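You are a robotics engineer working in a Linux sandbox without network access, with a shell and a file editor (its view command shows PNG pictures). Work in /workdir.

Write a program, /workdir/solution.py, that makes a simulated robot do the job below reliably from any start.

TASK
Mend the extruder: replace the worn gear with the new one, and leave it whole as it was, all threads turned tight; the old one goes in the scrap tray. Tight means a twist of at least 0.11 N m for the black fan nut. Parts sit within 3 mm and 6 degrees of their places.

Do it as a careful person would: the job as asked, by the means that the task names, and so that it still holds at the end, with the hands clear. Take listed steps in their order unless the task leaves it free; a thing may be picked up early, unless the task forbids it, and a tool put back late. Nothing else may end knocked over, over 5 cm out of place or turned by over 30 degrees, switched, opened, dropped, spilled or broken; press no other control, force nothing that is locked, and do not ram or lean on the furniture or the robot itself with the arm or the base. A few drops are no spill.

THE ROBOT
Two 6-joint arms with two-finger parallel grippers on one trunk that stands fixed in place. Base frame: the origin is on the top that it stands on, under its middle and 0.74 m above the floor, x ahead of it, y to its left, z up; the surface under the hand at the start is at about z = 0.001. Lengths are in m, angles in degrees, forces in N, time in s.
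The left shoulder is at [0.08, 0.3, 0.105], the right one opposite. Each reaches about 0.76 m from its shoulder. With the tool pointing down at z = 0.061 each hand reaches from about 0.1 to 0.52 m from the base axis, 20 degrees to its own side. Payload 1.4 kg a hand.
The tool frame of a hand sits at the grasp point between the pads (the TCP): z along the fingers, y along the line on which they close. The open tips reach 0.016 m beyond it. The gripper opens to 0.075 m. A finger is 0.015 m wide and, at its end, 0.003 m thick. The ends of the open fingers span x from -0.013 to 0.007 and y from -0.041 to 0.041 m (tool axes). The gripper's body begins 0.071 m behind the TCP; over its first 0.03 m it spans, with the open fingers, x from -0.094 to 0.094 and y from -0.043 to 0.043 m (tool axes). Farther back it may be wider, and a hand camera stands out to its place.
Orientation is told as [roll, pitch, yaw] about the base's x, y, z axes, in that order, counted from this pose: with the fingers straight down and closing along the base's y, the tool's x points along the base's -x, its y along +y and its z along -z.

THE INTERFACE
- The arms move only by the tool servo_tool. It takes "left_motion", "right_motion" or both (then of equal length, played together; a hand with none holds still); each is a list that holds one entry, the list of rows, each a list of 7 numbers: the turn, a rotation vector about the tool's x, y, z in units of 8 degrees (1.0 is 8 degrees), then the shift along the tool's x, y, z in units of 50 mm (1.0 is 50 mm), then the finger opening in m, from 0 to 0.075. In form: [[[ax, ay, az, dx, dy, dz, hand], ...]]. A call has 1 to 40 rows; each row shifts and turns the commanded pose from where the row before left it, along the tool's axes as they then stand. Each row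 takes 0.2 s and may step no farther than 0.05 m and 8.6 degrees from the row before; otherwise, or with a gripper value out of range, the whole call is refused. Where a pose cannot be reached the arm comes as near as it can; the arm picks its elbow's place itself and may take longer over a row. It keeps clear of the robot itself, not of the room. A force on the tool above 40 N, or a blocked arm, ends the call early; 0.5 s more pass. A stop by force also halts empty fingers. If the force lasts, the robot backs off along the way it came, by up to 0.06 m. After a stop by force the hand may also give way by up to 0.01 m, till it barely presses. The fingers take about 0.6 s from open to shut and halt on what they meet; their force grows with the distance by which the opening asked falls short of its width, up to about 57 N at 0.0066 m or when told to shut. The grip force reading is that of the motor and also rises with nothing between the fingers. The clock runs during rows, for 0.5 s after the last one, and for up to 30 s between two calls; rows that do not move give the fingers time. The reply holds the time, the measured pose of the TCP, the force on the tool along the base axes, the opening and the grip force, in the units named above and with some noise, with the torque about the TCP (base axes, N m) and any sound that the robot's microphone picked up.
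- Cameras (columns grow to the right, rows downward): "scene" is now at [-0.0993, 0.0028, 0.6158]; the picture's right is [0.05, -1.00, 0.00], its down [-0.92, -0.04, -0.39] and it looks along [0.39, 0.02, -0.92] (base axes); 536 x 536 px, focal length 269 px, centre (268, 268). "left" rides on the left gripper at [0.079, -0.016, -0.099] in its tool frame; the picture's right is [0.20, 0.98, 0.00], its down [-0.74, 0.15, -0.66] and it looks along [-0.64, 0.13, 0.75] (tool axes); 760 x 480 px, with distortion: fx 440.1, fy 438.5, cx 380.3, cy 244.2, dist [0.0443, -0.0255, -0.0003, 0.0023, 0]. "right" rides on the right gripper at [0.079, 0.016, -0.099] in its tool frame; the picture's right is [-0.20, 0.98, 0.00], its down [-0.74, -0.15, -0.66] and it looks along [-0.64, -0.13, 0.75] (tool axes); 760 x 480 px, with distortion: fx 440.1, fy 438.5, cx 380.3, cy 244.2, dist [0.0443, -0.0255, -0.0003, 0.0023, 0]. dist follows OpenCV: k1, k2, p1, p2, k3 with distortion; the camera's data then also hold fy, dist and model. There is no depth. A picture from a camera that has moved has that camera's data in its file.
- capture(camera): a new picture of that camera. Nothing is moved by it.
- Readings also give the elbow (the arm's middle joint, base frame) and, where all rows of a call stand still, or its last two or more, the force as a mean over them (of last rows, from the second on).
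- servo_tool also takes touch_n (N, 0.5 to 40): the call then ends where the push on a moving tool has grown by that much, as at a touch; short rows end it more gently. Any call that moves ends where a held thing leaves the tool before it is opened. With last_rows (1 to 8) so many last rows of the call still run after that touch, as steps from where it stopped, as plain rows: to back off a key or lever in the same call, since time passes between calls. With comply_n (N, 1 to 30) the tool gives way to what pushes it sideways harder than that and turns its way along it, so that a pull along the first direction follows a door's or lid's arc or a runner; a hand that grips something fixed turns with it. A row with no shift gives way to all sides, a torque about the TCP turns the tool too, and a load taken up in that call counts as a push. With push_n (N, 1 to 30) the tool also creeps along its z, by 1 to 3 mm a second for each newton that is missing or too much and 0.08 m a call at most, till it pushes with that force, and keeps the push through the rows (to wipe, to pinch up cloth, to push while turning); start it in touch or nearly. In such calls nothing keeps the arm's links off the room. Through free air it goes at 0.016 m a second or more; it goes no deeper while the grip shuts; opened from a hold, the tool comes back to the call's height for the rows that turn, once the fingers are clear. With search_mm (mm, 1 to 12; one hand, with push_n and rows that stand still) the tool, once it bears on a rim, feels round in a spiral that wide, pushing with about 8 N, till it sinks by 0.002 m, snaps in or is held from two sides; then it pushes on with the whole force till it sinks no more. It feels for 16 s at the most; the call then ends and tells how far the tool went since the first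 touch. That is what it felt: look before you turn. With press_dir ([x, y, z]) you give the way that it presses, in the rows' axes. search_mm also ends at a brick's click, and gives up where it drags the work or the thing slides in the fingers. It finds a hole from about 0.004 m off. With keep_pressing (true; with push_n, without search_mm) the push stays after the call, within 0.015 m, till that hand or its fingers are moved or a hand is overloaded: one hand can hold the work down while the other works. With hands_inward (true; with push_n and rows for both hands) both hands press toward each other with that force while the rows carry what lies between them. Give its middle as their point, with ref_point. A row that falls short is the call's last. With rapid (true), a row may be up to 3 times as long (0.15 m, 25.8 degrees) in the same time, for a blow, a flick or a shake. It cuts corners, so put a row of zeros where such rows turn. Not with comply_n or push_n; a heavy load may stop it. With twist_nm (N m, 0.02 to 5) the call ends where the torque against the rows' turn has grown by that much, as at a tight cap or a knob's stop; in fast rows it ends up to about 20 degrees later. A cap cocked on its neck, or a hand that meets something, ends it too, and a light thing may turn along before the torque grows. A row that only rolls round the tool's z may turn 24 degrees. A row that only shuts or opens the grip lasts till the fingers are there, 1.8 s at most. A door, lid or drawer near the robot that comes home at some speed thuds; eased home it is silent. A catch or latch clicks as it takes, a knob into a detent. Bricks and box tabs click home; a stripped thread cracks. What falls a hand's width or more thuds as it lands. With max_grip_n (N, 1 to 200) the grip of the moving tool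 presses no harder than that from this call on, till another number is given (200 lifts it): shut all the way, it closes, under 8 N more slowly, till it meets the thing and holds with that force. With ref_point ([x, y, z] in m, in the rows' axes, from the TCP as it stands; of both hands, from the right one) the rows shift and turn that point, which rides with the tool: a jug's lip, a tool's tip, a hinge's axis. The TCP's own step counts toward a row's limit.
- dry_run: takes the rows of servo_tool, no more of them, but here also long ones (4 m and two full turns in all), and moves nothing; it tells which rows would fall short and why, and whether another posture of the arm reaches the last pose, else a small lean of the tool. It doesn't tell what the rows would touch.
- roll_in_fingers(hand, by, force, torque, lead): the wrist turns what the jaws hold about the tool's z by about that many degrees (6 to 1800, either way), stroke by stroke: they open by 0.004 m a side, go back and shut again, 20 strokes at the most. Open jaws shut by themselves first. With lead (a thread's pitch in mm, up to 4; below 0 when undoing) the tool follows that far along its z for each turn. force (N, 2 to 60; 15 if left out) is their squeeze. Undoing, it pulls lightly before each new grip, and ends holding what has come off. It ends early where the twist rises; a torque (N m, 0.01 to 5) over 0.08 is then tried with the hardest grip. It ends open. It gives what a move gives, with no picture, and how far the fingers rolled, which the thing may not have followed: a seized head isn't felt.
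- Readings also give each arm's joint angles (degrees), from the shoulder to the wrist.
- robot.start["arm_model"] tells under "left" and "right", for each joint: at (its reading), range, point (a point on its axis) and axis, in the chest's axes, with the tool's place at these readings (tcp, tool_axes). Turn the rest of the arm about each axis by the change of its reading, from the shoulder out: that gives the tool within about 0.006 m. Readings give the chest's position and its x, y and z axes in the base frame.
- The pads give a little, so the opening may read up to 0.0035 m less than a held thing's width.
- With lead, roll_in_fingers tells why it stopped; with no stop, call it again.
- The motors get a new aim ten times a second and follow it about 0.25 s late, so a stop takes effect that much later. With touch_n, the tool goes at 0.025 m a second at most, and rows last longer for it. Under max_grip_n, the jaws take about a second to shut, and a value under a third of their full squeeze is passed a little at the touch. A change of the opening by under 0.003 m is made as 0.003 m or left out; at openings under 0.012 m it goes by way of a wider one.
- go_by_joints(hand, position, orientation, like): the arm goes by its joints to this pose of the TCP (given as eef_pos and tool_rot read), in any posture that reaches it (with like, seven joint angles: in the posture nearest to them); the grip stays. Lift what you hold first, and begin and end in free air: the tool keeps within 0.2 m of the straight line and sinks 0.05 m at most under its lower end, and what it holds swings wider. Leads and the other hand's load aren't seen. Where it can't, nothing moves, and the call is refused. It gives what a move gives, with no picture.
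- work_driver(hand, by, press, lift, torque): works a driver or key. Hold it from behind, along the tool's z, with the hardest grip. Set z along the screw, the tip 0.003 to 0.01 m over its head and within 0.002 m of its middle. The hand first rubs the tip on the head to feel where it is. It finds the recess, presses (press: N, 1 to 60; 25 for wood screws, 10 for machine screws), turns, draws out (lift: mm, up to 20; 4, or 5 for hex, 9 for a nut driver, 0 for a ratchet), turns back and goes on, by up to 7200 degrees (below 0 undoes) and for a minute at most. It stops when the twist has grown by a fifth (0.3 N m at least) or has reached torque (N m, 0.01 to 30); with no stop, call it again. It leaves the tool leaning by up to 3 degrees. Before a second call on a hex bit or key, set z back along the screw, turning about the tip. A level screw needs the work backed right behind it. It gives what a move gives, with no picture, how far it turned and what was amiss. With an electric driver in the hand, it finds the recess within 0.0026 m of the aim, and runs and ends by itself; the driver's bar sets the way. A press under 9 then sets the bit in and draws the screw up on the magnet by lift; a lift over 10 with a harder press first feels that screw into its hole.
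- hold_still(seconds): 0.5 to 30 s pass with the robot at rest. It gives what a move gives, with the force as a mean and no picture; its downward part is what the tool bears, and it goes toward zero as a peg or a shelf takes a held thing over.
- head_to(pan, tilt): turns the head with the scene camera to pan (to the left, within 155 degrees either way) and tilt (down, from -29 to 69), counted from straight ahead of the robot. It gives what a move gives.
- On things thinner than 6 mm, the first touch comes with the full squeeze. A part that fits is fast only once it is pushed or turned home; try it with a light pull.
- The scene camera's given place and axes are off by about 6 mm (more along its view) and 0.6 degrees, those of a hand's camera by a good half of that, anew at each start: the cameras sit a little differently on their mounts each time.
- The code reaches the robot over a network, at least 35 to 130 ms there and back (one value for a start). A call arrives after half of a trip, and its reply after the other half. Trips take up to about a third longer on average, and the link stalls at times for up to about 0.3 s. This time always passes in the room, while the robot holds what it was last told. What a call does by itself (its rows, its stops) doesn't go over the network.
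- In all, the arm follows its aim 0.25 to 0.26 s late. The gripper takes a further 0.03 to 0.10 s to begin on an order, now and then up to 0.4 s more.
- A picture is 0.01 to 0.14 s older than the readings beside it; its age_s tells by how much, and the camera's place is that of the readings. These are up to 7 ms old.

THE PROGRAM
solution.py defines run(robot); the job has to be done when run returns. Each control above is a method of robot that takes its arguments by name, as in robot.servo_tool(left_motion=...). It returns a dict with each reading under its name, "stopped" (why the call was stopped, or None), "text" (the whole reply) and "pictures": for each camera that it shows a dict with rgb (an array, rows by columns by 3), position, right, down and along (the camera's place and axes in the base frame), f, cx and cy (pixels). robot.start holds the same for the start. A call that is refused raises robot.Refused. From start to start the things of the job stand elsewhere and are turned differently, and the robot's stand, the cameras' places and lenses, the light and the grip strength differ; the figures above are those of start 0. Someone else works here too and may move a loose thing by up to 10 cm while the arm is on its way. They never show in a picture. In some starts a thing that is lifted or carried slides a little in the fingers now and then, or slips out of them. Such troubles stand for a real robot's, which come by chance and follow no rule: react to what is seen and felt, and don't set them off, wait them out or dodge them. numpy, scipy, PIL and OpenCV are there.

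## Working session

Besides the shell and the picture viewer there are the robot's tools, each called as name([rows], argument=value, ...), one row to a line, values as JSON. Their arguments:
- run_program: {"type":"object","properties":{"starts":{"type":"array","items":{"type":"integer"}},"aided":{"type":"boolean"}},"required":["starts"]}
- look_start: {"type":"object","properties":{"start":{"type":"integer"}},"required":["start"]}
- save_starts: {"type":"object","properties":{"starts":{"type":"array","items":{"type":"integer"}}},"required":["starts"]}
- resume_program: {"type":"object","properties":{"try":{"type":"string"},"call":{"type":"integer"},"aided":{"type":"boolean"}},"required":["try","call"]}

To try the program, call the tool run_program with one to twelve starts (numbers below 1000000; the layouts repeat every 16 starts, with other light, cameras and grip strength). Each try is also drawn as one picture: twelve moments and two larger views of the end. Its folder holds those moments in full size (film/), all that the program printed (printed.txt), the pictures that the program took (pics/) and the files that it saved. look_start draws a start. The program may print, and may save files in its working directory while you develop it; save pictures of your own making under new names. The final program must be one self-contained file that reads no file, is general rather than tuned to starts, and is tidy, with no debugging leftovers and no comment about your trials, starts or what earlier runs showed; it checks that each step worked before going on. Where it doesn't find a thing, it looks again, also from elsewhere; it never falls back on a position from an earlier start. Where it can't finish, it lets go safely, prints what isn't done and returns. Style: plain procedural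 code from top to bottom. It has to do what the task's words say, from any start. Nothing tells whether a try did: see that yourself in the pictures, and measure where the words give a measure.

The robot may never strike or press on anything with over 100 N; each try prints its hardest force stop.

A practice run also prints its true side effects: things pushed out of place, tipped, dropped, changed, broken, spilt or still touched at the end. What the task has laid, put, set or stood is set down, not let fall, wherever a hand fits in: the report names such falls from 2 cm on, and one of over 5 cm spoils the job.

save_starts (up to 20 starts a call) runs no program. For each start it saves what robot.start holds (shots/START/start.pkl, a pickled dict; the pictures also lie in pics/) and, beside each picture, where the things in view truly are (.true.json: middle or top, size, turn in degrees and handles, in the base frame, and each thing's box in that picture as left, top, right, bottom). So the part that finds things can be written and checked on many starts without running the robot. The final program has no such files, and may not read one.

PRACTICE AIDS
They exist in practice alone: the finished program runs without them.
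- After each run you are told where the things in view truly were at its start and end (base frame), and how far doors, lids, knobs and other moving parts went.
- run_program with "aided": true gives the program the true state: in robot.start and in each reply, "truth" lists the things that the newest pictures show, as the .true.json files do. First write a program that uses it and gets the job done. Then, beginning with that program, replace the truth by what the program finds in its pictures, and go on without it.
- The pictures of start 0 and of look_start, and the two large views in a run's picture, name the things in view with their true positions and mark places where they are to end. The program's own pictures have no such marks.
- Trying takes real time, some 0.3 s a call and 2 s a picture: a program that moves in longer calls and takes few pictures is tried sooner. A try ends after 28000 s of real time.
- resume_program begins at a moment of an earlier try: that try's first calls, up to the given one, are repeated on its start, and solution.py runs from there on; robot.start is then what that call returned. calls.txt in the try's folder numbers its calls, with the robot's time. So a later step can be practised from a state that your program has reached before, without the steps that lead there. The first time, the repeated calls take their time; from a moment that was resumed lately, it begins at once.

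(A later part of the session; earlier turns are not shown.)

run_program(starts=[16,17,18,19,20,21,22,23,24,25,27,29], aided=true)

```text
start 16: the program ran to its end; ended at 1043 s after 591 calls; force stops 0; side effects: none; picture: runs/012_start16/film.png
truly, at the start (base frame, m): new gear middle [0.196, -0.163, 0.009], turned 155.0 degrees; heat sink middle [0.255, 0.018, 0.091], turned -90.0 degrees; cooling fan middle [0.255, 0.018, 0.102], turned -90.0 degrees; fan guard middle [0.255, 0.018, 0.11], turned -90.0 degrees; black fan nut middle [0.271, 0.001, 0.119], turned -90.0 degrees; black fan nut middle [0.239, 0.034, 0.119], turned -90.0 degrees; scrap tray top [0.345, 0.084, 0.006], turned -65.0 degrees; stepper driver middle [0.38, -0.287, 0.014], turned -90.0 degrees; stepper driver middle [0.38, -0.342, 0.014], turned -90.0 degrees; stepper driver middle [0.32, -0.287, 0.014], turned -90.0 degrees; stepper driver middle [0.32, -0.342, 0.014], turned -90.0 degrees; plug-in relay middle [0.255, -0.288, 0.017], turned -90.0 degrees; plug-in relay middle [0.255, -0.343, 0.017], turned -90.0 degrees; scrap tray middle [0.345, 0.084, 0.013], turned -65.0 degrees; leaflet middle [0.569, -0.502, 0.133], turned -90.0 degrees; leaflet middle [0.566, -0.017, 0.133], turned -90.0 degrees
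truly, at the end (base frame, m): extruder cover middle [0.086, 0.067, 0.004], turned -147.0 degrees; heat sink middle [0.178, -0.073, 0.008], turned -162.0 degrees; cooling fan middle [0.335, 0.195, 0.007], turned -85.0 degrees; fan guard middle [0.176, 0.117, 0.005], turned -96.0 degrees; black fan nut middle [0.236, 0.144, 0.008], turned -115.0 degrees; worn gear middle [0.351, 0.082, 0.013], turned -59.0 degrees; scrap tray top [0.345, 0.084, 0.006], turned -65.0 degrees; folded teal t-shirt middle [0.165, 0.559, 0.031], turned -89.0 degrees; folded teal t-shirt middle [0.168, 0.563, 0.01], turned -91.0 degrees; terminal block middle [0.285, -0.677, 0.018], turned -90.0 degrees; yellow fuse middle [0.23, -0.678, 0.017], turned -90.0 degrees; terminal block middle [0.337, -0.677, 0.018], turned -90.0 degrees; menu knob middle [0.17, -0.592, 0.01], turned -90.0 degrees; red fuse middle [0.185, -0.678, 0.017], turned -90.0 degrees; terminal block middle [0.389, -0.677, 0.018], turned -90.0 degrees; plug-in relay middle [0.255, -0.343, 0.017], turned -90.0 degrees
 the fingers did not get round the cover
[559 996]    spot cover [-168.06   46.71    1.68] 33.446 0.967 False True [96.59 22.75 15.98]
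[559 996]      truth extruder cover [-169.    49.5    0. ] -147.0 0
[561 998]    >> left hand out of reach, approached as far as the arm can: row 2 (row 2: the arm would meet the robot's body; short by 0.003 m and 0.0 degrees)
[561 999] lower 20.0 tip [-168.82   47.16   12.72] yaw -56.8 F [0.4 0.3 1.2] Mz -0.04 g 0.06 0.1 
[561 999] level 12.972 believed 1.68
the fingers did not get round the cover; trying again
[561 999] MISHAP the fingers did not get round the cover
[566 1003]    spot cover [-168.23   46.47    1.68] 33.381 0.951 False True [104.53  25.24  17.96]
[566 1003]      truth extruder cover [-169.    49.5    0. ] -147.0 0
[569 1006]    >> left hand out of reach, approached as far as the arm can: row 2 (row 2: the arm would meet the robot's body; short by 0.004 m and 0.0 degrees)
[569 1007] lower 21.8 tip [-168.5    47.04   14.5 ] yaw -56.7 F [ 0.3 -0.8  1.7] Mz 0.0 g 0.06 0.1 
[569 1007] level 14.784 believed 1.68
the fingers did not get round the cover; trying again
[569 1007] MISHAP the fingers did not get round the cover
[574 1012]    spot cover [-167.97   46.83    1.68] 33.417 0.943 False True [100.93  23.95  17.07]
[574 1012]      truth extruder cover [-169.    49.5    0. ] -147.0 0
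[578 1016]    >> left hand out of reach, approached as far as the arm can: row 2 (row 2: the arm would meet the robot's body; short by 0.004 m and 0.0 degrees)
[578 1017] lower 19.7 tip [-168.     46.58   12.33] yaw -56.8 F [-0.1  0.5  0.1] Mz -0.01 g 0.06 0.2 
[578 1017] level 12.63 believed 1.68
the fingers did not get round the cover; trying again
[578 1017] MISHAP the fingers did not get round the cover
[583 1022]    spot cover [-168.09   46.45    1.68] 33.377 0.934 False True [96.29 22.78 16.28]
[583 1022]      truth extruder cover [-169.    49.5    0. ] -147.0 0
[586 1025]    >> left hand out of reach, approached as far as the arm can: row 2 (row 2: the arm would meet the robot's body; short by 0.004 m and 0.0 degrees)
[586 1026] lower 20.5 tip [-168.33   47.15   13.23] yaw -56.7 F [ 0.  -0.3  0.7] Mz 0.0 g 0.06 0.2 
[586 1026] level 13.513 believed 1.68
the fingers did not get round the cover; trying again
[586 1026] MISHAP the fingers did not get round the cover
Stopped: the cover could not be brought to the seat. Not done: cover to seat, heat sink to seat, fan to seat, fan guard to seat, far nut to seat, near nut to seat

start 17: the program ran to its end; ended at 906 s after 499 calls; force stops 0; side effects: none; picture: runs/012_start17/film.png
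truly, at the start (base frame, m): new gear middle [0.177, 0.092, 0.008], turned 1.0 degrees; extruder cover middle [0.305, 0.067, 0.082], turned -90.0 degrees; heat sink middle [0.305, 0.068, 0.091], turned -90.0 degrees; cooling fan middle [0.305, 0.068, 0.102], turned -90.0 degrees; fan guard middle [0.305, 0.068, 0.11], turned -90.0 degrees; black fan nut middle [0.321, 0.051, 0.119], turned -90.0 degrees; black fan nut middle [0.289, 0.084, 0.119], turned -90.0 degrees; scrap tray top [0.206, -0.101, 0.006], turned -64.0 degrees; stepper driver middle [0.37, -0.292, 0.014], turned -90.0 degrees; stepper driver middle [0.43, -0.292, 0.014], turned -90.0 degrees; stepper driver middle [0.37, -0.237, 0.014], turned -90.0 degrees; stepper driver middle [0.43, -0.237, 0.014], turned -90.0 degrees; plug-in relay middle [0.305, -0.293, 0.017], turned -90.0 degrees; plug-in relay middle [0.305, -0.238, 0.017], turned -90.0 degrees; processor module middle [0.22, -0.377, 0.009], turned -90.0 degrees; leaflet middle [0.619, -0.452, 0.133], turned -90.0 degrees
truly, at the end (base frame, m): new gear middle [0.177, 0.092, 0.008], turned 1.0 degrees; extruder cover middle [0.369, 0.255, 0.006], turned -97.0 degrees; heat sink middle [0.248, 0.177, 0.008], turned -98.0 degrees; cooling fan middle [0.136, 0.012, 0.005], turned -167.0 degrees; fan guard middle [0.397, 0.165, 0.005], turned -111.0 degrees; worn gear middle [0.208, -0.105, 0.013], turned -108.0 degrees; scrap tray top [0.206, -0.101, 0.006], turned -64.0 degrees; folded teal t-shirt middle [0.215, 0.609, 0.031], turned -89.0 degrees; yellow fuse middle [0.28, -0.628, 0.017], turned -90.0 degrees; folded teal t-shirt middle [0.218, 0.613, 0.01], turned -91.0 degrees; red fuse middle [0.235, -0.628, 0.017], turned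 -90.0 degrees; terminal block middle [0.335, -0.627, 0.018], turned -90.0 degrees; display module middle [0.22, -0.467, 0.01], turned -90.0 degrees; terminal block middle [0.387, -0.627, 0.018], turned -90.0 degrees; terminal block middle [0.439, -0.627, 0.018], turned -90.0 degrees; processor module middle [0.22, -0.377, 0.009], turned -90.0 degrees
 [ -90.53 -177.01    1.  ] 0.0 0.946 True True [179.07 142.81  84.72]
[466 842]      truth new gear [-128.    24.5    1. ] 1.0 7
the new gear is not where it was; trying again
[466 842] MISHAP the new gear is not where it was
[471 848]    spot new gear [ -89.22 -182.39    1.  ] 0.0 0.986 True True [135.5  104.89  61.48]
[471 848]      truth new gear [-128.    24.5    1. ] 1.0 7
[473 849]    spot new gear [ -89.3 -180.7    1. ] 0.0 0.919 True True [127.69  98.05  57.02]
[473 849]      truth new gear [-128.    24.5    1. ] 1.0 7
[475 852]    spot new gear [ -92.25 -183.8     1.  ] 0.0 0.973 True True [199.72 160.33  95.85]
[475 852]      truth new gear [-128.    24.5    1. ] 1.0 7
[477 855]    spot new gear [ -91.46 -181.05    1.  ] 0.0 0.967 True True [171.68 136.09  81.68]
[477 855]      truth new gear [-128.    24.5    1. ] 1.0 7
[479 857]    spot new gear [ -92.98 -177.43    1.  ] 0.0 0.946 True True [192.37 154.99  91.97]
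[479 857]      truth new gear [-128.    24.5    1. ] 1.0 7
[481 860]      truth new gear [-128.    24.5    1. ] 1.0 7
[483 865]    spot new gear [ -94.11 -181.96    1.  ] 0.0 0.973 True True [207.38 167.45 100.51]
[483 865]    spot new gear [-124.3    21.26    1.  ] 0.0 0.743 True True [257.73 218.9   94.81]
[483 865]      truth new gear [-128.    24.5    1. ] 1.0 7
[485 874]    spot new gear [-13.55  25.53   1.  ] 0.0 0.6 False False [60.56 53.47 46.13]
[485 874]    spot new gear [-31.07   2.93   1.  ] 0.0 0.515 False True [164.83 134.17  89.47]
[485 874]      truth new gear [-128.    24.5    1. ] 1.0 7
[487 880]      truth new gear [-128.    24.5    1. ] 1.0 7
[489 883]      truth new gear [-128.    24.5    1. ] 1.0 7
[491 886]      truth new gear [-128.    24.5    1. ] 1.0 7
[493 890]    spot new gear [15.64 95.68  1.  ] 0.0 0.622 True True [169.06 181.28 211.4 ]
[493 890]    spot new gear [-128.61   21.19    1.  ] 0.0 0.797 True True [247.27 183.95  74.16]
[493 890]    spot new gear [ -6.72 125.73   1.  ] 0.0 0.568 True False [86.51 77.88 67.2 ]
[493 890]    spot new gear [ 43.42 125.46   1.  ] 0.0 0.635 True False [81.11 72.54 62.99]
[493 890]      truth new gear [-128.    24.5    1. ] 1.0 7
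[495 895]    spot new gear [  6.66 -44.86   1.  ] 0.0 1.0 False True [118.17  27.86  18.6 ]
[495 895]      truth new gear [-128.    24.5    1. ] 1.0 7
Stopped: the fingers cannot get at the new gear. Not done: new gear to seat, bearing to seat, cover to seat, heat sink to seat, fan to seat, fan guard to seat, far nut to seat, near nut to seat

start 18: the program ran to its end; ended at 1246 s after 634 calls; force stops 0; side effects: none; picture: runs/012_start18/film.png
truly, at the start (base frame, m): new gear middle [0.382, 0.042, 0.009], turned -29.0 degrees; extruder cover middle [0.305, 0.067, 0.082], turned -90.0 degrees; heat sink middle [0.305, 0.068, 0.091], turned -90.0 degrees; cooling fan middle [0.305, 0.068, 0.102], turned -90.0 degrees; fan guard middle [0.305, 0.068, 0.11], turned -90.0 degrees; black fan nut middle [0.321, 0.051, 0.119], turned -90.0 degrees; black fan nut middle [0.289, 0.084, 0.119], turned -90.0 degrees; scrap tray top [0.27, -0.112, 0.006], turned 112.0 degrees; stepper driver middle [0.37, -0.292, 0.014], turned -90.0 degrees; stepper driver middle [0.43, -0.292, 0.014], turned -90.0 degrees; stepper driver middle [0.37, -0.237, 0.014], turned -90.0 degrees; stepper driver middle [0.43, -0.237, 0.014], turned -90.0 degrees; plug-in relay middle [0.305, -0.293, 0.017], turned -90.0 degrees; plug-in relay middle [0.305, -0.238, 0.017], turned -90.0 degrees; processor module middle [0.22, -0.377, 0.009], turned -90.0 degrees; scrap tray middle [0.27, -0.112, 0.013], turned 112.0 degrees
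truly, at the end (base frame, m): extruder cover middle [0.305, 0.068, 0.082], turned -90.0 degrees; heat sink middle [0.236, 0.178, 0.008], turned -76.0 degrees; cooling fan middle [0.395, 0.167, 0.007], turned -113.0 degrees; fan guard middle [0.149, 0.012, 0.003], turned -166.0 degrees; black fan nut middle [0.296, 0.198, 0.008], turned -71.0 degrees; worn gear middle [0.273, -0.112, 0.013], turned 4.0 degrees; scrap tray top [0.27, -0.112, 0.006], turned 112.0 degrees; yellow fuse middle [0.28, -0.628, 0.017], turned -90.0 degrees; folded teal t-shirt middle [0.215, 0.609, 0.031], turned -89.0 degrees; red fuse middle [0.235, -0.628, 0.017], turned -90.0 degrees; menu knob middle [0.22, -0.542, 0.01], turned -90.0 degrees; terminal block middle [0.335, -0.627, 0.018], turned -90.0 degrees; folded teal t-shirt middle [0.218, 0.613, 0.01], turned -91.0 degrees; display module middle [0.22, -0.467, 0.01], turned -90.0 degrees; terminal block middle [0.387, -0.627, 0.018], turned -90.0 degrees; terminal block middle [0.439, -0.627, 0.018], turned -90.0 degrees
der cover [-0.   0.5 78. ] -90.0 0
[591 1098]    spot cover [-156.03  -58.13    1.  ] 15.252 0.689 True True [164.52 130.42  33.73]
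[591 1098]    spot cover [-16.14 -41.56   1.  ] 0.856 0.526 False True [247.01 207.81 146.25]
[591 1098]    spot cover [ 23.68 -41.38   1.  ] 0.217 0.514 False True [255.26 219.24 153.76]
[591 1098]      truth extruder cover [-0.   0.5 78. ] -90.0 0
[593 1103]    spot cover [ 90.8  103.34   1.  ] 68.619 0.762 True True [252.45 233.95 205.64]
[593 1103]      truth extruder cover [-0.   0.5 78. ] -90.0 0
[595 1109]      truth extruder cover [-0.   0.5 78. ] -90.0 0
[597 1115]    spot cover [ 88.86 102.9    1.  ] 68.09 0.844 True True [244.53 239.72 236.66]
[597 1115]      truth extruder cover [-0.   0.5 78. ] -90.0 0
[599 1121]      truth extruder cover [-0.   0.5 78. ] -90.0 0
[601 1129]    spot cover [-71.35 107.7    1.  ] 14.31 0.721 True True [199.06 187.07 168.41]
[601 1129]      truth extruder cover [-0.   0.5 78. ] -90.0 0
[603 1138]    spot cover [-154.67  -59.13    1.  ] 15.475 0.68 True True [165.12 130.38  32.63]
[603 1138]      truth extruder cover [-0.   0.5 78. ] -90.0 0
[606 1148]    spot cover [-71.48 111.03   1.  ] 14.491 0.631 True True [246.27 242.69 236.05]
[606 1148]    spot cover [-67.85  98.34   1.  ] 14.728 0.61 False True [241.81 238.43 233.58]
[606 1148]      truth extruder cover [-0.   0.5 78. ] -90.0 0
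[608 1155]      truth extruder cover [-0.   0.5 78. ] -90.0 0
[610 1162]    spot cover [ 89.25 101.6    1.  ] 67.804 0.774 True True [257.86 257.59 228.93]
[610 1162]      truth extruder cover [-0.   0.5 78. ] -90.0 0
[612 1167]      truth extruder cover [-0.   0.5 78. ] -90.0 0
[614 1172]      truth extruder cover [-0.   0.5 78. ] -90.0 0
[617 1182]      truth extruder cover [-0.   0.5 78. ] -90.0 0
[619 1191]      truth extruder cover [-0.   0.5 78. ] -90.0 0
[622 1201]      truth extruder cover [-0.   0.5 78. ] -90.0 0
[625 1212]    spot cover [  -3.96 -438.94    1.  ] 2.272 0.549 False True [131.    88.14  41.8 ]
[625 1212]      truth extruder cover [-0.   0.5 78. ] -90.0 0
[627 1220]      truth extruder cover [-0.   0.5 78. ] -90.0 0
[629 1229]    spot cover [  18.95 -210.99    1.  ] 23.711 0.533 False True [55.63 14.73 10.99]
[629 1229]      truth extruder cover [-0.   0.5 78. ] -90.0 0
[631 1232]      truth extruder cover [-0.   0.5 78. ] -90.0 0
Stopped: the cover is nowhere to be seen. Not done: cover to seat, heat sink to seat, fan to seat, fan guard to seat, far nut to seat, near nut to seat

start 19: the program ran to its end; ended at 764 s after 438 calls; force stops 0; side effects: ex worn was dropped, not set down; picture: runs/012_start19/film.png
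truly, at the start (base frame, m): new gear middle [0.174, -0.02, 0.007], turned -177.0 degrees; extruder cover middle [0.305, 0.017, 0.082], turned -90.0 degrees; heat sink middle [0.305, 0.018, 0.091], turned -90.0 degrees; cooling fan middle [0.305, 0.018, 0.102], turned -90.0 degrees; fan guard middle [0.305, 0.018, 0.11], turned -90.0 degrees; black fan nut middle [0.321, 0.001, 0.119], turned -90.0 degrees; black fan nut middle [0.289, 0.034, 0.119], turned -90.0 degrees; scrap tray top [0.282, -0.174, 0.006], turned 96.0 degrees; stepper driver middle [0.37, -0.287, 0.014], turned -90.0 degrees; stepper driver middle [0.43, -0.287, 0.014], turned -90.0 degrees; stepper driver middle [0.37, -0.342, 0.014], turned -90.0 degrees; stepper driver middle [0.43, -0.342, 0.014], turned -90.0 degrees; plug-in relay middle [0.305, -0.288, 0.017], turned -90.0 degrees; plug-in relay middle [0.305, -0.343, 0.017], turned -90.0 degrees; scrap tray middle [0.282, -0.174, 0.013], turned 96.0 degrees; leaflet middle [0.619, -0.502, 0.133], turned -90.0 degrees
truly, at the end (base frame, m): new gear middle [0.174, -0.02, 0.007], turned -177.0 degrees; shaft bearing middle [0.214, 0.056, 0.006], turned -130.0 degrees; extruder cover middle [0.115, -0.039, 0.004], turned 164.0 degrees; heat sink middle [0.358, 0.197, 0.008], turned -108.0 degrees; cooling fan middle [0.378, 0.117, 0.007], turned -119.0 degrees; fan guard middle [0.147, 0.034, 0.003], turned -162.0 degrees; black fan nut middle [0.288, 0.139, 0.008], turned -61.0 degrees; black fan nut middle [0.327, 0.148, 0.008], turned 21.0 degrees; worn gear middle [0.246, 0.021, 0.01], turned -166.0 degrees; scrap tray top [0.282, -0.174, 0.006], turned 96.0 degrees; folded teal t-shirt middle [0.215, 0.559, 0.031], turned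 -89.0 degrees; folded teal t-shirt middle [0.218, 0.563, 0.01], turned -91.0 degrees; menu knob middle [0.22, -0.592, 0.01], turned -90.0 degrees; yellow fuse middle [0.28, -0.678, 0.017], turned -90.0 degrees; red fuse middle [0.235, -0.678, 0.017], turned -90.0 degrees; terminal block middle [0.335, -0.677, 0.018], turned -90.0 degrees
MISHAP something is in the way of the bearing
[403 703] park at [-90.  30.   1.] -57.301
[404 703]    >> heard: thud
[405 707]    swing -4.646
[405 707]    by size [-0.09 -0.66 -1.9 ] 
[405 707] hold bearing 0.959 [-0.1  -0.14 -0.12] [-4.43  1.39  0.05] at [-91.4   28.02  25.33] tilt 4.911
[405 707]      truth shaft bearing [-93.   34.5  24. ] -130.0 2
[407 710] lower 15.8 tip [-89.46  31.9    5.92] yaw -107.5 F [-0.3  1.6  0.2] Mz 0.01 g 0.014 26.3 stopped in row 4 (left hand): touch
[408 711] lower 15.5 tip [-89.91  31.89   5.65] yaw -107.3 F [-0.3  0.4  0.8] Mz 0.02 g 0.014 26.2 stopped in row 2 (left hand): touch
[411 714]    spot bearing [-89.89  33.58   4.48] 0.0 0.869 False True [106.32 138.15 218.07]
[411 714]      truth shaft bearing [-91.   38.5   2. ] -130.0 0
[411 714] DONE bearing table
[411 714] checkpoint 411
[414 719] sight 0.777 [-1.34 -1.95 -0.22] [ 0.18  0.07 -0.32]
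[416 721] sight 0.864 [0.17 0.02 0.1 ] [-0.02 -0.01 -0.09]
[418 724] sight 0.822 [0.15 0.47 0.64] [-0.28  0.42 -0.  ]
[420 729] sight 0.828 [-0.47  0.69  0.55] [ 0.44 -0.72  0.39]
[420 729]      truth worn gear [-59.    3.5   3. ] -166.0 90
the worn gear is not on the extruder; trying again
[420 729] MISHAP the worn gear is not on the extruder
[424 732] sight 0.827 [-0.56 -0.54 -0.3 ] [-0.02  0.04 -0.02]
[424 732]      truth worn gear [-59.    3.5   3. ] -166.0 90
[426 735] sight 0.849 [ 0.41 -1.32 -0.92] [-0.21  0.27 -0.39]
[428 738] sight 0.882 [0.43 0.97 1.42] [-0.32  0.27  0.14]
[430 743] sight 0.83 [-0.51  0.1  -0.76] [ 0.54 -0.55  0.25]
[430 743]      truth worn gear [-59.    3.5   3. ] -166.0 90
[432 750]    spot worn gear [67.41 14.73  1.  ] 0.0 0.778 False False [142.   120.88 110.5 ]
[432 750]    spot worn gear [105.    26.64   1.  ] 0.0 0.525 False True [153.98  68.41  59.98]
[432 750]    spot worn gear [-30.46   1.22   1.  ] 0.0 0.516 False True [155.37 131.78  96.21]
[432 750]      truth worn gear [-59.    3.5   3. ] -166.0 90
[434 753]    spot worn gear [-19.81 121.67   1.  ] 0.0 0.581 True False [68.91 63.61 59.98]
[434 753]    spot worn gear [ 19.41 130.16   1.  ] 0.0 0.568 True False [72.38 66.18 61.6 ]
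[434 753]    spot worn gear [22.91 13.85  1.  ] 0.0 1.0 False True [42.45 35.36 25.28]
[434 753]      truth worn gear [-59.    3.5   3. ] -166.0 90
Stopped: the fingers cannot get at the worn gear. Not done: worn gear to tray, new gear to seat, bearing to seat, cover to seat, heat sink to seat, fan to seat, fan guard to seat, far nut to seat, near nut to seat

start 20: the program ran to its end; ended at 1265 s after 704 calls; force stops 0; side effects: none; picture: runs/012_start20/film.png
truly, at the start (base frame, m): new gear middle [0.239, -0.055, 0.009], turned -92.0 degrees; cooling fan middle [0.305, -0.032, 0.102], turned -90.0 degrees; fan guard middle [0.305, -0.032, 0.11], turned -90.0 degrees; black fan nut middle [0.321, -0.049, 0.119], turned -90.0 degrees; black fan nut middle [0.289, -0.016, 0.119], turned -90.0 degrees; scrap tray top [0.349, -0.234, 0.006], turned 90.0 degrees; stepper driver middle [0.37, -0.337, 0.014], turned -90.0 degrees; stepper driver middle [0.43, -0.337, 0.014], turned -90.0 degrees; scrap tray middle [0.349, -0.234, 0.013], turned 90.0 degrees; plug-in relay middle [0.305, -0.338, 0.017], turned -90.0 degrees; stepper driver middle [0.37, -0.392, 0.014], turned -90.0 degrees; stepper driver middle [0.43, -0.392, 0.014], turned -90.0 degrees; plug-in relay middle [0.305, -0.393, 0.017], turned -90.0 degrees; processor module middle [0.22, -0.477, 0.009], turned -90.0 degrees; folded teal t-shirt middle [0.215, 0.509, 0.031], turned -89.0 degrees; folded teal t-shirt middle [0.218, 0.513, 0.01], turned -91.0 degrees
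truly, at the end (base frame, m): extruder cover middle [0.306, -0.033, 0.082], turned -90.0 degrees; heat sink middle [0.146, -0.083, 0.006], turned -20.0 degrees; cooling fan middle [0.406, -0.115, 0.007], turned -60.0 degrees; fan guard middle [0.148, -0.014, 0.003], turned -15.0 degrees; scrap tray top [0.349, -0.234, 0.006], turned 90.0 degrees; folded teal t-shirt middle [0.215, 0.509, 0.031], turned -89.0 degrees; display module middle [0.22, -0.567, 0.01], turned -90.0 degrees; folded teal t-shirt middle [0.218, 0.513, 0.01], turned -91.0 degrees; menu knob middle [0.22, -0.642, 0.01], turned -90.0 degrees; processor module middle [0.22, -0.477, 0.009], turned -90.0 degrees; yellow fuse middle [0.28, -0.728, 0.017], turned -90.0 degrees; red fuse middle [0.235, -0.728, 0.017], turned -90.0 degrees; plug-in relay middle [0.305, -0.393, 0.017], turned -90.0 degrees; terminal block middle [0.335, -0.727, 0.018], turned -90.0 degrees; terminal block middle [0.387, -0.727, 0.018], turned -90.0 degrees; stepper driver middle [0.37, -0.392, 0.014], turned -90.0 degrees
[ 1.  -0.5 78. ] -90.0 0
[650 1131]      truth extruder cover [ 1.  -0.5 78. ] -90.0 0
[652 1135]    spot cover [104.3  -83.48   1.  ] 30.091 0.631 True True [255.69 255.72 255.29]
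[652 1135]    spot cover [-16.62 -40.47   1.  ] 1.021 0.561 False True [211.   188.23 141.3 ]
[652 1135]      truth extruder cover [ 1.  -0.5 78. ] -90.0 0
[654 1137]    spot cover [-159.02   17.73    1.  ] 74.999 0.711 True True [143.36 119.21  26.09]
[654 1137]      truth extruder cover [ 1.  -0.5 78. ] -90.0 0
[656 1140]      truth extruder cover [ 1.  -0.5 78. ] -90.0 0
[658 1144]      truth extruder cover [ 1.  -0.5 78. ] -90.0 0
[660 1147]    spot cover [104.52 -83.45   1.  ] 30.341 0.598 True True [182.68 177.76 161.83]
[660 1147]    spot cover [21.51 -0.25  1.  ] -0.399 0.561 False True [46.2  40.9  30.61]
[660 1147]    spot cover [ 21.65 -40.5    1.  ] 0.306 0.55 False True [239.29 216.95 162.26]
[660 1147]      truth extruder cover [ 1.  -0.5 78. ] -90.0 0
[662 1152]      truth extruder cover [ 1.  -0.5 78. ] -90.0 0
[664 1159]      truth extruder cover [ 1.  -0.5 78. ] -90.0 0
[666 1164]    spot cover [-160.24   19.      1.  ] 75.237 0.672 True True [124.19 103.8   20.34]
[666 1164]      truth extruder cover [ 1.  -0.5 78. ] -90.0 0
[668 1166]      truth extruder cover [ 1.  -0.5 78. ] -90.0 0
[670 1170]      truth extruder cover [ 1.  -0.5 78. ] -90.0 0
[676 1188]    spot cover [103.92 -87.29   1.  ] 29.719 0.574 True True [241.16 243.06 241.46]
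[689 1230] NOWAY [ 0.2  -0.25  0.12] -75.212 12.077 [0.43 0.16 0.04] 88.602 48.0 [np.float64(-0.75), np.float64(-0.75), np.float64(-1.12), np.float64(-1.38), np.float64(-0.75), np.float64(-0.75), np.float64(-1.12), np.float64(-1.38)]
there is no clear way to go; trying again
[689 1230] MISHAP there is no clear way to go
[692 1235] sight 0.0 [ 0. -0. -0.] [ 0. -0.  0.]
[694 1241] sight 0.388 [1.34 0.83 0.28] [-0.84  0.25 -0.26]
[694 1241]      truth extruder cover [ 1.  -0.5 78. ] -90.0 0
[696 1244] sight 0.404 [ 0.6   0.35 -1.69] [-0.26 -0.4   0.26]
[696 1244]      truth extruder cover [ 1.  -0.5 78. ] -90.0 0
[698 1249] sight 0.417 [1.18 1.25 0.07] [-0.19  0.76 -0.13]
[698 1249]      truth extruder cover [ 1.  -0.5 78. ] -90.0 0
[700 1252]    spot cover [ 37.4  -41.31   1.  ] 89.078 0.667 False True [1. 1. 1.]
[700 1252]      truth extruder cover [ 1.  -0.5 78. ] -90.0 0
Stopped: the fingers cannot get at the cover. Not done: cover to seat, heat sink to seat, fan to seat, fan guard to seat, far nut to seat, near nut to seat

start 21: the program ran to its end; ended at 765 s after 433 calls; force stops 0; side effects: ex worn is still touched; picture: runs/012_start21/film.png
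truly, at the start (base frame, m): new gear middle [0.2, -0.077, 0.009], turned -43.0 degrees; extruder cover middle [0.255, 0.017, 0.082], turned -90.0 degrees; heat sink middle [0.255, 0.018, 0.091], turned -90.0 degrees; cooling fan middle [0.255, 0.018, 0.102], turned -90.0 degrees; fan guard middle [0.255, 0.018, 0.11], turned -90.0 degrees; black fan nut middle [0.271, 0.001, 0.119], turned -90.0 degrees; black fan nut middle [0.239, 0.034, 0.119], turned -90.0 degrees; scrap tray top [0.318, -0.103, 0.006], turned 55.0 degrees; stepper driver middle [0.38, -0.287, 0.014], turned -90.0 degrees; stepper driver middle [0.38, -0.342, 0.014], turned -90.0 degrees; stepper driver middle [0.32, -0.287, 0.014], turned -90.0 degrees; stepper driver middle [0.32, -0.342, 0.014], turned -90.0 degrees; plug-in relay middle [0.255, -0.288, 0.017], turned -90.0 degrees; plug-in relay middle [0.255, -0.343, 0.017], turned -90.0 degrees; leaflet middle [0.549, 0.142, 0.133], turned -86.0 degrees; scrap tray middle [0.318, -0.103, 0.013], turned 55.0 degrees
truly, at the end (base frame, m): new gear middle [0.2, -0.077, 0.009], turned -43.0 degrees; extruder cover middle [0.09, 0.08, 0.004], turned -148.0 degrees; cooling fan middle [0.217, 0.137, 0.007], turned -112.0 degrees; black fan nut middle [0.278, 0.146, 0.008], turned -90.0 degrees; black fan nut middle [0.318, 0.145, 0.008], turned -85.0 degrees; worn gear middle [0.162, -0.007, 0.019], turned -94.0 degrees; scrap tray middle [0.318, -0.103, 0.013], turned 55.0 degrees; terminal block middle [0.285, -0.677, 0.018], turned -90.0 degrees; menu knob middle [0.17, -0.592, 0.01], turned -90.0 degrees; yellow fuse middle [0.23, -0.678, 0.017], turned -90.0 degrees; terminal block middle [0.337, -0.677, 0.018], turned -90.0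 degrees; red fuse middle [0.185, -0.678, 0.017], turned -90.0 degrees; terminal block middle [0.389, -0.677, 0.018], turned -90.0 degrees; plug-in relay middle [0.255, -0.343, 0.017], turned -90.0 degrees; stepper driver middle [0.32, -0.342, 0.014], turned -90.0 degrees; stepper driver middle [0.38, -0.342, 0.014], turned -90.0 degrees
17 724] lower 26.4 tip [-150.53  -47.34   17.05] yaw -106.7 F [-0.8 -1.8  2.1] Mz 0.0 g 0.015 30.2 stopped in row 2 (left hand): touch
something is in the way of the bearing; trying again
[417 724] MISHAP something is in the way of the bearing
[418 726] park at [ 0. 90.  1.] 55.429
[418 726] NOWAY [ 0.11 -0.03  0.05] -106.682 10.366 [0.26 0.1  0.02] 5.623 10.244 [np.float64(-0.75), np.float64(-0.75), np.float64(-0.43), np.float64(-0.65), np.float64(-0.75), np.float64(-0.22), np.float64(-0.43), np.float64(-0.65)]
there is no clear way to go; trying again
[418 726] MISHAP there is no clear way to go
[419 730] park at [ 0. 90.  1.] 55.429
[419 730] NOWAY [ 0.11 -0.03  0.08] -106.883 10.476 [0.26 0.1  0.02] 5.623 10.244 [np.float64(-0.75), np.float64(-0.75), np.float64(-0.43), np.float64(-0.66), np.float64(-0.75), np.float64(-0.22), np.float64(-0.43), np.float64(-0.66)]
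there is no clear way to go; trying again
[419 730] MISHAP there is no clear way to go
[420 734] park at [ 0. 90.  1.] 55.429
[420 734] NOWAY [ 0.11 -0.03  0.11] -106.717 4.905 [0.26 0.1  0.02] 5.623 10.244 [np.float64(-0.75), np.float64(-0.75), np.float64(-0.47), np.float64(-0.68), np.float64(-0.75), np.float64(-0.22), np.float64(-0.47), np.float64(-0.68)]
there is no clear way to go; trying again
[420 734] MISHAP there is no clear way to go
[421 738] park at [ 0. 90.  1.] 55.429
[423 746]    swing -3.096
[423 746]    by size [-1.07 -0.47  1.95] 
[423 746] hold bearing 0.978 [-0.07 -0.05  0.03] [ 0.  0. -0.] at [-2.5  90.62 24.66] tilt 0.085
[423 746]      truth shaft bearing [-3.  90.5 28. ] -17.0 1
[425 748] lower 23.2 tip [-1.97 88.43 13.82] yaw 5.7 F [0.  0.9 0.3] Mz -0.02 g 0.015 29.1 stopped in row 2 (left hand): touch
[426 749] lower 23.1 tip [-1.98 88.64 13.73] yaw 5.8 F [-0.4  0.7 -0.7] Mz -0.01 g 0.015 30.0 stopped in row 2 (left hand): touch
something is in the way of the bearing; trying again
[426 749] MISHAP something is in the way of the bearing
[427 751] park at [-90. -30.   1.] -21.119
[428 751]    >> heard: thud
the bearing cannot be made out in the fingers; trying again
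[429 759] MISHAP the bearing cannot be made out in the fingers
Stopped: the bearing could not be brought to the table. Not done: bearing to table, worn gear to tray, new gear to seat, bearing to seat, cover to seat, heat sink to seat, fan to seat, fan guard to seat, far nut to seat, near nut to seat
[431 763] park at [-90. -30.   1.] -21.119
the hand is not clear: the bearing cannot be made out in the fingers

start 22: the program ran to its end; ended at 1238 s after 640 calls; force stops 0; side effects: none; picture: runs/012_start22/film.png
truly, at the start (base frame, m): new gear middle [0.231, 0.109, 0.009], turned 110.0 degrees; extruder cover middle [0.305, 0.117, 0.082], turned -90.0 degrees; heat sink middle [0.305, 0.118, 0.091], turned -90.0 degrees; cooling fan middle [0.305, 0.118, 0.102], turned -90.0 degrees; fan guard middle [0.305, 0.118, 0.11], turned -90.0 degrees; black fan nut middle [0.321, 0.101, 0.119], turned -90.0 degrees; black fan nut middle [0.289, 0.134, 0.119], turned -90.0 degrees; scrap tray top [0.222, -0.064, 0.006], turned 54.0 degrees; stepper driver middle [0.37, -0.242, 0.014], turned -90.0 degrees; stepper driver middle [0.43, -0.242, 0.014], turned -90.0 degrees; plug-in relay middle [0.305, -0.243, 0.017], turned -90.0 degrees; stepper driver middle [0.37, -0.187, 0.014], turned -90.0 degrees; stepper driver middle [0.43, -0.187, 0.014], turned -90.0 degrees; plug-in relay middle [0.305, -0.188, 0.017], turned -90.0 degrees; processor module middle [0.22, -0.327, 0.009], turned -90.0 degrees; leaflet middle [0.619, -0.402, 0.133], turned -90.0 degrees
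truly, at the end (base frame, m): extruder cover middle [0.306, 0.118, 0.082], turned -90.0 degrees; heat sink middle [0.362, 0.305, 0.008], turned -88.0 degrees; cooling fan middle [0.143, 0.015, 0.005], turned -164.0 degrees; fan guard middle [0.409, 0.214, 0.005], turned -103.0 degrees; worn gear middle [0.223, -0.068, 0.013], turned -91.0 degrees; scrap tray top [0.222, -0.064, 0.006], turned 54.0 degrees; yellow fuse middle [0.28, -0.578, 0.017], turned -90.0 degrees; red fuse middle [0.235, -0.578, 0.017], turned -90.0 degrees; terminal block middle [0.335, -0.577, 0.018], turned -90.0 degrees; terminal block middle [0.387, -0.577, 0.018], turned -90.0 degrees; folded teal t-shirt middle [0.215, 0.659, 0.031], turned -89.0 degrees; folded teal t-shirt middle [0.218, 0.663, 0.01], turned -91.0 degrees; display module middle [0.22, -0.417, 0.01], turned -90.0 degrees; terminal block middle [0.439, -0.577, 0.018], turned -90.0 degrees; processor module middle [0.22, -0.327, 0.009], turned -90.0 degrees; plug-in relay middle [0.305, -0.243, 0.017], turned -90.0 degrees
cover [ 1.   0.5 78. ] -90.0 0
[581 1044]      truth extruder cover [ 1.   0.5 78. ] -90.0 0
[584 1053]      truth extruder cover [ 1.   0.5 78. ] -90.0 0
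[586 1062]      truth extruder cover [ 1.   0.5 78. ] -90.0 0
[588 1070]      truth extruder cover [ 1.   0.5 78. ] -90.0 0
[591 1084]      truth extruder cover [ 1.   0.5 78. ] -90.0 0
[593 1092]    spot cover [-16.05  38.54   1.  ] 0.647 0.523 False True [240.7  207.06 150.54]
[593 1092]      truth extruder cover [ 1.   0.5 78. ] -90.0 0
[595 1096]    spot cover [100.44  98.54   1.  ] 77.5 0.844 True True [199.38 179.16  69.55]
[595 1096]      truth extruder cover [ 1.   0.5 78. ] -90.0 0
[597 1099]      truth extruder cover [ 1.   0.5 78. ] -90.0 0
[599 1102]      truth extruder cover [ 1.   0.5 78. ] -90.0 0
[601 1106]    spot cover [21.84  1.3   1.  ] 0.395 0.538 False True [61.91 50.87 37.78]
[601 1106]      truth extruder cover [ 1.   0.5 78. ] -90.0 0
[603 1111]    spot cover [100.35  99.38   1.  ] 77.488 0.773 True True [156.22 126.41  46.36]
[603 1111]    spot cover [18.47 -3.45  1.  ] 2.327 0.583 False True [117.94  81.67  54.59]
[603 1111]      truth extruder cover [ 1.   0.5 78. ] -90.0 0
[605 1117]      truth extruder cover [ 1.   0.5 78. ] -90.0 0
[607 1123]    spot cover [ 50.06 191.13   1.  ] 3.503 0.631 True True [118.17 107.97  97.15]
[607 1123]      truth extruder cover [ 1.   0.5 78. ] -90.0 0
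[609 1132]      truth extruder cover [ 1.   0.5 78. ] -90.0 0
[611 1135]      truth extruder cover [ 1.   0.5 78. ] -90.0 0
[613 1142]      truth extruder cover [ 1.   0.5 78. ] -90.0 0
[615 1148]      truth extruder cover [ 1.   0.5 78. ] -90.0 0
[617 1153]    spot cover [97.69 99.9   1.  ] 77.443 0.763 True True [223.17 214.58 140.66]
[617 1153]      truth extruder cover [ 1.   0.5 78. ] -90.0 0
[619 1161]      truth extruder cover [ 1.   0.5 78. ] -90.0 0
[621 1166]      truth extruder cover [ 1.   0.5 78. ] -90.0 0
[623 1174]      truth extruder cover [ 1.   0.5 78. ] -90.0 0
[625 1182]      truth extruder cover [ 1.   0.5 78. ] -90.0 0
[628 1192]      truth extruder cover [ 1.   0.5 78. ] -90.0 0
[631 1203]      truth extruder cover [ 1.   0.5 78. ] -90.0 0
[633 1210]      truth extruder cover [ 1.   0.5 78. ] -90.0 0
[635 1218]      truth extruder cover [ 1.   0.5 78. ] -90.0 0
[638 1230]      truth extruder cover [ 1.   0.5 78. ] -90.0 0
Stopped: the cover is nowhere to be seen. Not done: cover to seat, heat sink to seat, fan to seat, fan guard to seat, far nut to seat, near nut to seat

start 23: the program ran to its end; ended at 632 s after 320 calls; force stops 0; side effects: ex fan is still touched; ex guard is still touched; picture: runs/012_start23/film.png
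truly, at the start (base frame, m): new gear middle [0.142, 0.067, 0.007], turned -25.0 degrees; extruder cover middle [0.305, 0.167, 0.082], turned -90.0 degrees; heat sink middle [0.305, 0.168, 0.091], turned -90.0 degrees; cooling fan middle [0.305, 0.168, 0.102], turned -90.0 degrees; fan guard middle [0.305, 0.168, 0.11], turned -90.0 degrees; black fan nut middle [0.321, 0.151, 0.119], turned -90.0 degrees; black fan nut middle [0.289, 0.184, 0.119], turned -90.0 degrees; scrap tray top [0.211, -0.078, 0.006], turned 84.0 degrees; stepper driver middle [0.37, -0.192, 0.014], turned -90.0 degrees; stepper driver middle [0.43, -0.192, 0.014], turned -90.0 degrees; plug-in relay middle [0.305, -0.193, 0.017], turned -90.0 degrees; stepper driver middle [0.43, -0.137, 0.014], turned -90.0 degrees; plug-in relay middle [0.305, -0.138, 0.017], turned -90.0 degrees; processor module middle [0.22, -0.277, 0.009], turned -90.0 degrees; leaflet middle [0.619, -0.352, 0.133], turned -90.0 degrees; display module middle [0.22, -0.367, 0.01], turned -90.0 degrees
truly, at the end (base frame, m): new gear middle [0.142, 0.067, 0.007], turned -25.0 degrees; extruder cover middle [0.305, 0.167, 0.082], turned -90.0 degrees; heat sink middle [0.305, 0.167, 0.092], turned -90.0 degrees; cooling fan middle [0.333, -0.001, 0.007], turned -138.0 degrees; fan guard middle [0.333, -0.001, 0.015], turned -138.0 degrees; scrap tray top [0.211, -0.078, 0.006], turned 84.0 degrees; plug-in relay middle [0.305, -0.138, 0.017], turned -90.0 degrees; stepper driver middle [0.37, -0.137, 0.014], turned -90.0 degrees; scrap tray middle [0.211, -0.078, 0.013], turned 84.0 degrees; yellow fuse middle [0.28, -0.528, 0.017], turned -90.0 degrees; stepper driver middle [0.43, -0.137, 0.014], turned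 -90.0 degrees; terminal block middle [0.335, -0.527, 0.018], turned -90.0 degrees; plug-in relay middle [0.305, -0.193, 0.017], turned -90.0 degrees; terminal block middle [0.387, -0.527, 0.018], turned -90.0 degrees; stepper driver middle [0.37, -0.192, 0.014], turned -90.0 degrees; menu knob middle [0.22, -0.442, 0.01], turned -90.0 degrees
hing is in the way of the fan guard; trying again
[300 588] MISHAP something is in the way of the fan guard
[301 589] park at [-170. -160.    1.] -75.244
[303 598]    swing -0.176
[303 598]    by size [-0.38  0.76  1.17] 
[303 598] hold fan guard 0.884 [0.02 0.03 0.03] [-0.   -0.    0.05] at [-172.35 -159.57   24.4 ] tilt 0.513
[303 598]      truth fan guard [-171.  -155.5   22. ] -166.0 1
[305 601] lower 23.6 tip [-170.65 -159.59   13.24] yaw -75.2 F [ 0.   1.2 -0.1] Mz 0.0 g 0.04 26.0 stopped in row 2 (left hand): touch
[306 602] lower 23.4 tip [-170.46 -159.58   13.04] yaw -75.2 F [ 1.  -1.7  1. ] Mz -0.02 g 0.04 25.9 stopped in row 2 (left hand): touch
something is in the way of the fan guard; trying again
[306 602] MISHAP something is in the way of the fan guard
[307 604] park at [-50. 170.   1.] 11.593
[309 612]    swing -0.671
[309 612]    by size [-0.9  -0.44  1.4 ] 
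[309 612] hold fan guard 0.924 [-0.   -0.01  0.04] [0.   0.   0.04] at [-51.72 169.2   25.17] tilt 0.162
[309 612]      truth fan guard [-45.  167.5  26. ] -79.0 1
[311 614] lower 22.1 tip [-48.73 169.96  11.69] yaw 11.9 F [-0.7  0.  -0.1] Mz -0.02 g 0.04 25.7 stopped in row 2 (left hand): touch
[312 616] lower 22.1 tip [-48.72 169.54  11.69] yaw 11.7 F [-0.2 -0.6  1.4] Mz 0.0 g 0.04 26.1 stopped in row 2 (left hand): touch
something is in the way of the fan guard; trying again
[312 616] MISHAP something is in the way of the fan guard
Stopped: the fan guard could not be brought to the table. Not done: fan guard to table, fan to table, heat sink to table, cover to table, bearing to table, worn gear to tray, new gear to seat, bearing to seat, cover to seat, heat sink to seat, fan to seat, fan guard to seat, far nut to seat, near nut to seat
[314 619] park at [  30. -170.    1.] -47.27
[316 627]    swing -0.059
[316 627]    by size [-0.68  0.45  1.17] 
[316 627] hold fan guard 0.884 [ 0.01 -0.01  0.03] [-0.    0.   -0.09] at [  27.06 -170.49   23.05] tilt 0.156
[316 627]      truth fan guard [  27.  -169.5   20. ] -139.0 1
[318 630] lower 26.4 tip [  28.02 -170.54   16.04] yaw -47.5 F [-1.6  2.6  0.3] Mz -0.04 g 0.04 26.6 stopped in row 2 (left hand): touch
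[319 631] lower 25.5 tip [  28.34 -169.92   15.08] yaw -47.4 F [-1.2  1.2 -0.6] Mz -0.02 g 0.04 25.8 stopped in row 2 (left hand): touch
[320 632] lower 25.4 tip [  28.62 -169.7    15.  ] yaw -47.2 F [-2.2  1.5  1.8] Mz 0.04 g 0.04 26.5 stopped in row 2 (left hand): touch
the hand is not clear: something is in the way of the fan guard

start 24: the program ran to its end; ended at 823 s after 473 calls; force stops 0; side effects: ex bearing is still touched; ex worn is still touched; picture: runs/012_start24/film.png
truly, at the start (base frame, m): new gear middle [0.17, 0.049, 0.009], turned -6.0 degrees; heat sink middle [0.255, 0.068, 0.091], turned -90.0 degrees; cooling fan middle [0.255, 0.068, 0.102], turned -90.0 degrees; fan guard middle [0.255, 0.068, 0.11], turned -90.0 degrees; black fan nut middle [0.271, 0.051, 0.119], turned -90.0 degrees; black fan nut middle [0.239, 0.084, 0.119], turned -90.0 degrees; scrap tray top [0.236, -0.111, 0.006], turned 172.0 degrees; stepper driver middle [0.38, -0.292, 0.014], turned -90.0 degrees; stepper driver middle [0.38, -0.237, 0.014], turned -90.0 degrees; stepper driver middle [0.32, -0.292, 0.014], turned -90.0 degrees; stepper driver middle [0.32, -0.237, 0.014], turned -90.0 degrees; plug-in relay middle [0.255, -0.293, 0.017], turned -90.0 degrees; plug-in relay middle [0.255, -0.238, 0.017], turned -90.0 degrees; leaflet middle [0.569, -0.452, 0.133], turned -90.0 degrees; leaflet middle [0.551, 0.07, 0.133], turned -93.0 degrees; scrap tray middle [0.236, -0.111, 0.013], turned 172.0 degrees
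truly, at the end (base frame, m): new gear middle [0.17, 0.049, 0.009], turned -6.0 degrees; shaft bearing middle [0.206, 0.18, 0.02], turned -11.0 degrees; extruder cover middle [0.366, 0.008, 0.006], turned 177.0 degrees; heat sink middle [0.395, 0.138, 0.008], turned -165.0 degrees; cooling fan middle [0.367, 0.216, 0.007], turned -104.0 degrees; fan guard middle [0.287, 0.199, 0.005], turned -113.0 degrees; black fan nut middle [0.156, -0.018, 0.008], turned 70.0 degrees; worn gear middle [0.206, 0.18, 0.009], turned -11.0 degrees; scrap tray top [0.236, -0.111, 0.006], turned 172.0 degrees; terminal block middle [0.285, -0.627, 0.018], turned -90.0 degrees; yellow fuse middle [0.23, -0.628, 0.017], turned -90.0 degrees; terminal block middle [0.337, -0.627, 0.018], turned -90.0 degrees; red fuse middle [0.185, -0.628, 0.017], turned -90.0 degrees; terminal block middle [0.389, -0.627, 0.018], turned -90.0 degrees; processor module middle [0.17, -0.377, 0.009], turned -90.0 degrees; scrap tray middle [0.236, -0.111, 0.013], turned 172.0 degrees
wer 24.9 tip [  28.59 -109.81   13.69] yaw -5.9 F [-0.6  0.6  0. ] Mz 0.0 g 0.015 25.9 stopped in row 3 (left hand): touch
something is in the way of the bearing; trying again
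[453 793] MISHAP something is in the way of the bearing
[454 795] park at [  60. -110.    1.] 47.773
[456 796]    swing 0.572
[456 796]    by size [-1.35 -0.23  2.3 ] 
[456 796] hold bearing 0.959 [0.   0.   0.06] [ 0. -0.  0.] at [  60.37 -108.67   24.31] tilt 0.239
[456 796]      truth shaft bearing [  59.  -108.5   27. ] -25.0 0
[458 798] lower 25.5 tip [  60.76 -111.11   14.25] yaw -2.4 F [-1.4  1.8 -0.8] Mz 0.01 g 0.015 26.1 stopped in row 2 (left hand): touch
[459 800] lower 24.4 tip [  60.95 -111.02   13.15] yaw -2.3 F [ 0.   1.5 -0.2] Mz -0.01 g 0.015 26.5 stopped in row 2 (left hand): touch
[460 801] lower 25.7 tip [  61.56 -110.82   14.46] yaw -2.3 F [-2.  2.  0.] Mz 0.03 g 0.015 26.6 stopped in row 3 (left hand): touch
something is in the way of the bearing; trying again
[460 801] MISHAP something is in the way of the bearing
[461 802] park at [-20. 100.   1.] 40.349
[463 811]    swing 0.428
[463 811]    by size [-1.26 -0.02  2.01] 
[463 811] hold bearing 0.98 [-0.04  0.    0.04] [ 0. -0.  0.] at [-20.95  99.53  23.49] tilt 0.65
[463 811]      truth shaft bearing [-21.  101.5  26. ] -33.0 1
[465 813] lower 23.8 tip [-20.03  99.82  12.53] yaw -9.8 F [-0.9 -0.1  1.7] Mz 0.02 g 0.015 26.5 stopped in row 2 (left hand): touch
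[466 814] lower 23.8 tip [-20.16  99.84  12.52] yaw -9.8 F [ 0.  -0.3  1.2] Mz 0.01 g 0.015 26.4 stopped in row 2 (left hand): touch
something is in the way of the bearing; trying again
[466 814] MISHAP something is in the way of the bearing
Stopped: the bearing could not be brought to the table. Not done: bearing to table, worn gear to tray, new gear to seat, bearing to seat, cover to seat, heat sink to seat, fan to seat, fan guard to seat, far nut to seat, near nut to seat
[468 818] park at [-50. 110.   1.] 62.539
[470 820]    swing 0.684
[470 820]    by size [-1.07 -0.5   1.97] 
[470 820] hold bearing 0.98 [ 0.01 -0.02  0.05] [0. 0. 0.] at [-50.7  111.94  24.93] tilt 0.253
[470 820]      truth shaft bearing [-50.  114.5  27. ] -12.0 0
[472 822] lower 23.9 tip [-49.5  109.37  12.56] yaw 12.5 F [0.  1.4 0.2] Mz 0.0 g 0.015 26.1 stopped in row 2 (left hand): touch
[473 823] lower 23.9 tip [-49.3  109.58  12.56] yaw 12.5 F [-1.   0.9  0. ] Mz 0.02 g 0.015 26.3 stopped in row 2 (left hand): touch
the hand is not clear: something is in the way of the bearing

start 25: the program ran to its end; ended at 670 s after 332 calls; force stops 0; side effects: ex fan is still touched; ex guard is still touched; picture: runs/012_start25/film.png
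truly, at the start (base frame, m): new gear middle [0.192, -0.142, 0.009], turned 132.0 degrees; extruder cover middle [0.305, -0.033, 0.082], turned -90.0 degrees; heat sink middle [0.305, -0.032, 0.091], turned -90.0 degrees; cooling fan middle [0.305, -0.032, 0.102], turned -90.0 degrees; fan guard middle [0.305, -0.032, 0.11], turned -90.0 degrees; black fan nut middle [0.321, -0.049, 0.119], turned -90.0 degrees; black fan nut middle [0.289, -0.016, 0.119], turned -90.0 degrees; scrap tray top [0.293, -0.233, 0.006], turned 121.0 degrees; stepper driver middle [0.37, -0.337, 0.014], turned -90.0 degrees; stepper driver middle [0.43, -0.337, 0.014], turned -90.0 degrees; plug-in relay middle [0.305, -0.338, 0.017], turned -90.0 degrees; stepper driver middle [0.37, -0.392, 0.014], turned -90.0 degrees; stepper driver middle [0.43, -0.392, 0.014], turned -90.0 degrees; plug-in relay middle [0.305, -0.393, 0.017], turned -90.0 degrees; scrap tray middle [0.293, -0.233, 0.013], turned 121.0 degrees; processor module middle [0.22, -0.477, 0.009], turned -90.0 degrees
truly, at the end (base frame, m): new gear middle [0.192, -0.142, 0.009], turned 132.0 degrees; cooling fan middle [0.149, 0.084, 0.005], turned -12.0 degrees; fan guard middle [0.149, 0.084, 0.013], turned -12.0 degrees; black fan nut middle [0.257, -0.153, 0.008], turned -70.0 degrees; folded teal t-shirt middle [0.215, 0.509, 0.031], turned -89.0 degrees; folded teal t-shirt middle [0.218, 0.513, 0.01], turned -91.0 degrees
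4] lower 20.8 tip [ 130.58 -129.9    10.68] yaw -5.3 F [0.2 0.3 2.2] Mz 0.05 g 0.04 31.5 stopped in row 3 (right hand): touch
something is in the way of the fan guard; trying again
[311 624] MISHAP something is in the way of the fan guard
[312 626] park at [-210.  -30.    1.] 56.583
[315 636]    swing 0.054
[315 636]    by size [-0.45 -0.45  0.66] 
[315 636] hold fan guard 0.893 [-0.03  0.01  0.02] [ 0.02  0.02 -0.  ] at [-207.58  -29.35   25.34] tilt 0.4
[315 636]      truth fan guard [-205.   -32.5   23. ] -33.0 0
[317 639] lower 24.2 tip [-210.35  -29.95   14.07] yaw 56.8 F [ 0.9 -0.6 -0.4] Mz 0.01 g 0.04 31.6 stopped in row 2 (right hand): touch
[318 640] lower 24.2 tip [-210.35  -29.95   14.07] yaw 56.8 F [ 1.1 -0.2  0.9] Mz -0.02 g 0.04 31.4 stopped in row 2 (right hand): touch
something is in the way of the fan guard; trying again
[318 640] MISHAP something is in the way of the fan guard
[319 642] park at [ 30. 120.   1.] -20.652
[322 654]    swing -0.367
[322 654]    by size [-0.78  0.41  0.95] 
[322 654] hold fan guard 0.923 [-0.03 -0.01  0.03] [ 0.03 -0.01 -0.02] at [ 31.63 120.97  23.84] tilt 0.199
[322 654]      truth fan guard [ 34.  118.5  23. ] -110.0 0
[324 656] lower 24.2 tip [ 30.07 120.64  14.06] yaw -20.3 F [-1.1 -2.2  0.3] Mz -0.01 g 0.04 31.7 stopped in row 3 (right hand): touch
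[325 657] lower 25.3 tip [ 30.89 120.39  15.17] yaw -20.5 F [-1.4 -1.9 -1.5] Mz -0.01 g 0.04 32.1 stopped in row 2 (right hand): touch
something is in the way of the fan guard; trying again
[325 657] MISHAP something is in the way of the fan guard
Stopped: the fan guard could not be brought to the table. Not done: fan guard to table, fan to table, heat sink to table, cover to table, bearing to table, worn gear to tray, new gear to seat, bearing to seat, cover to seat, heat sink to seat, fan to seat, fan guard to seat, far nut to seat, near nut to seat
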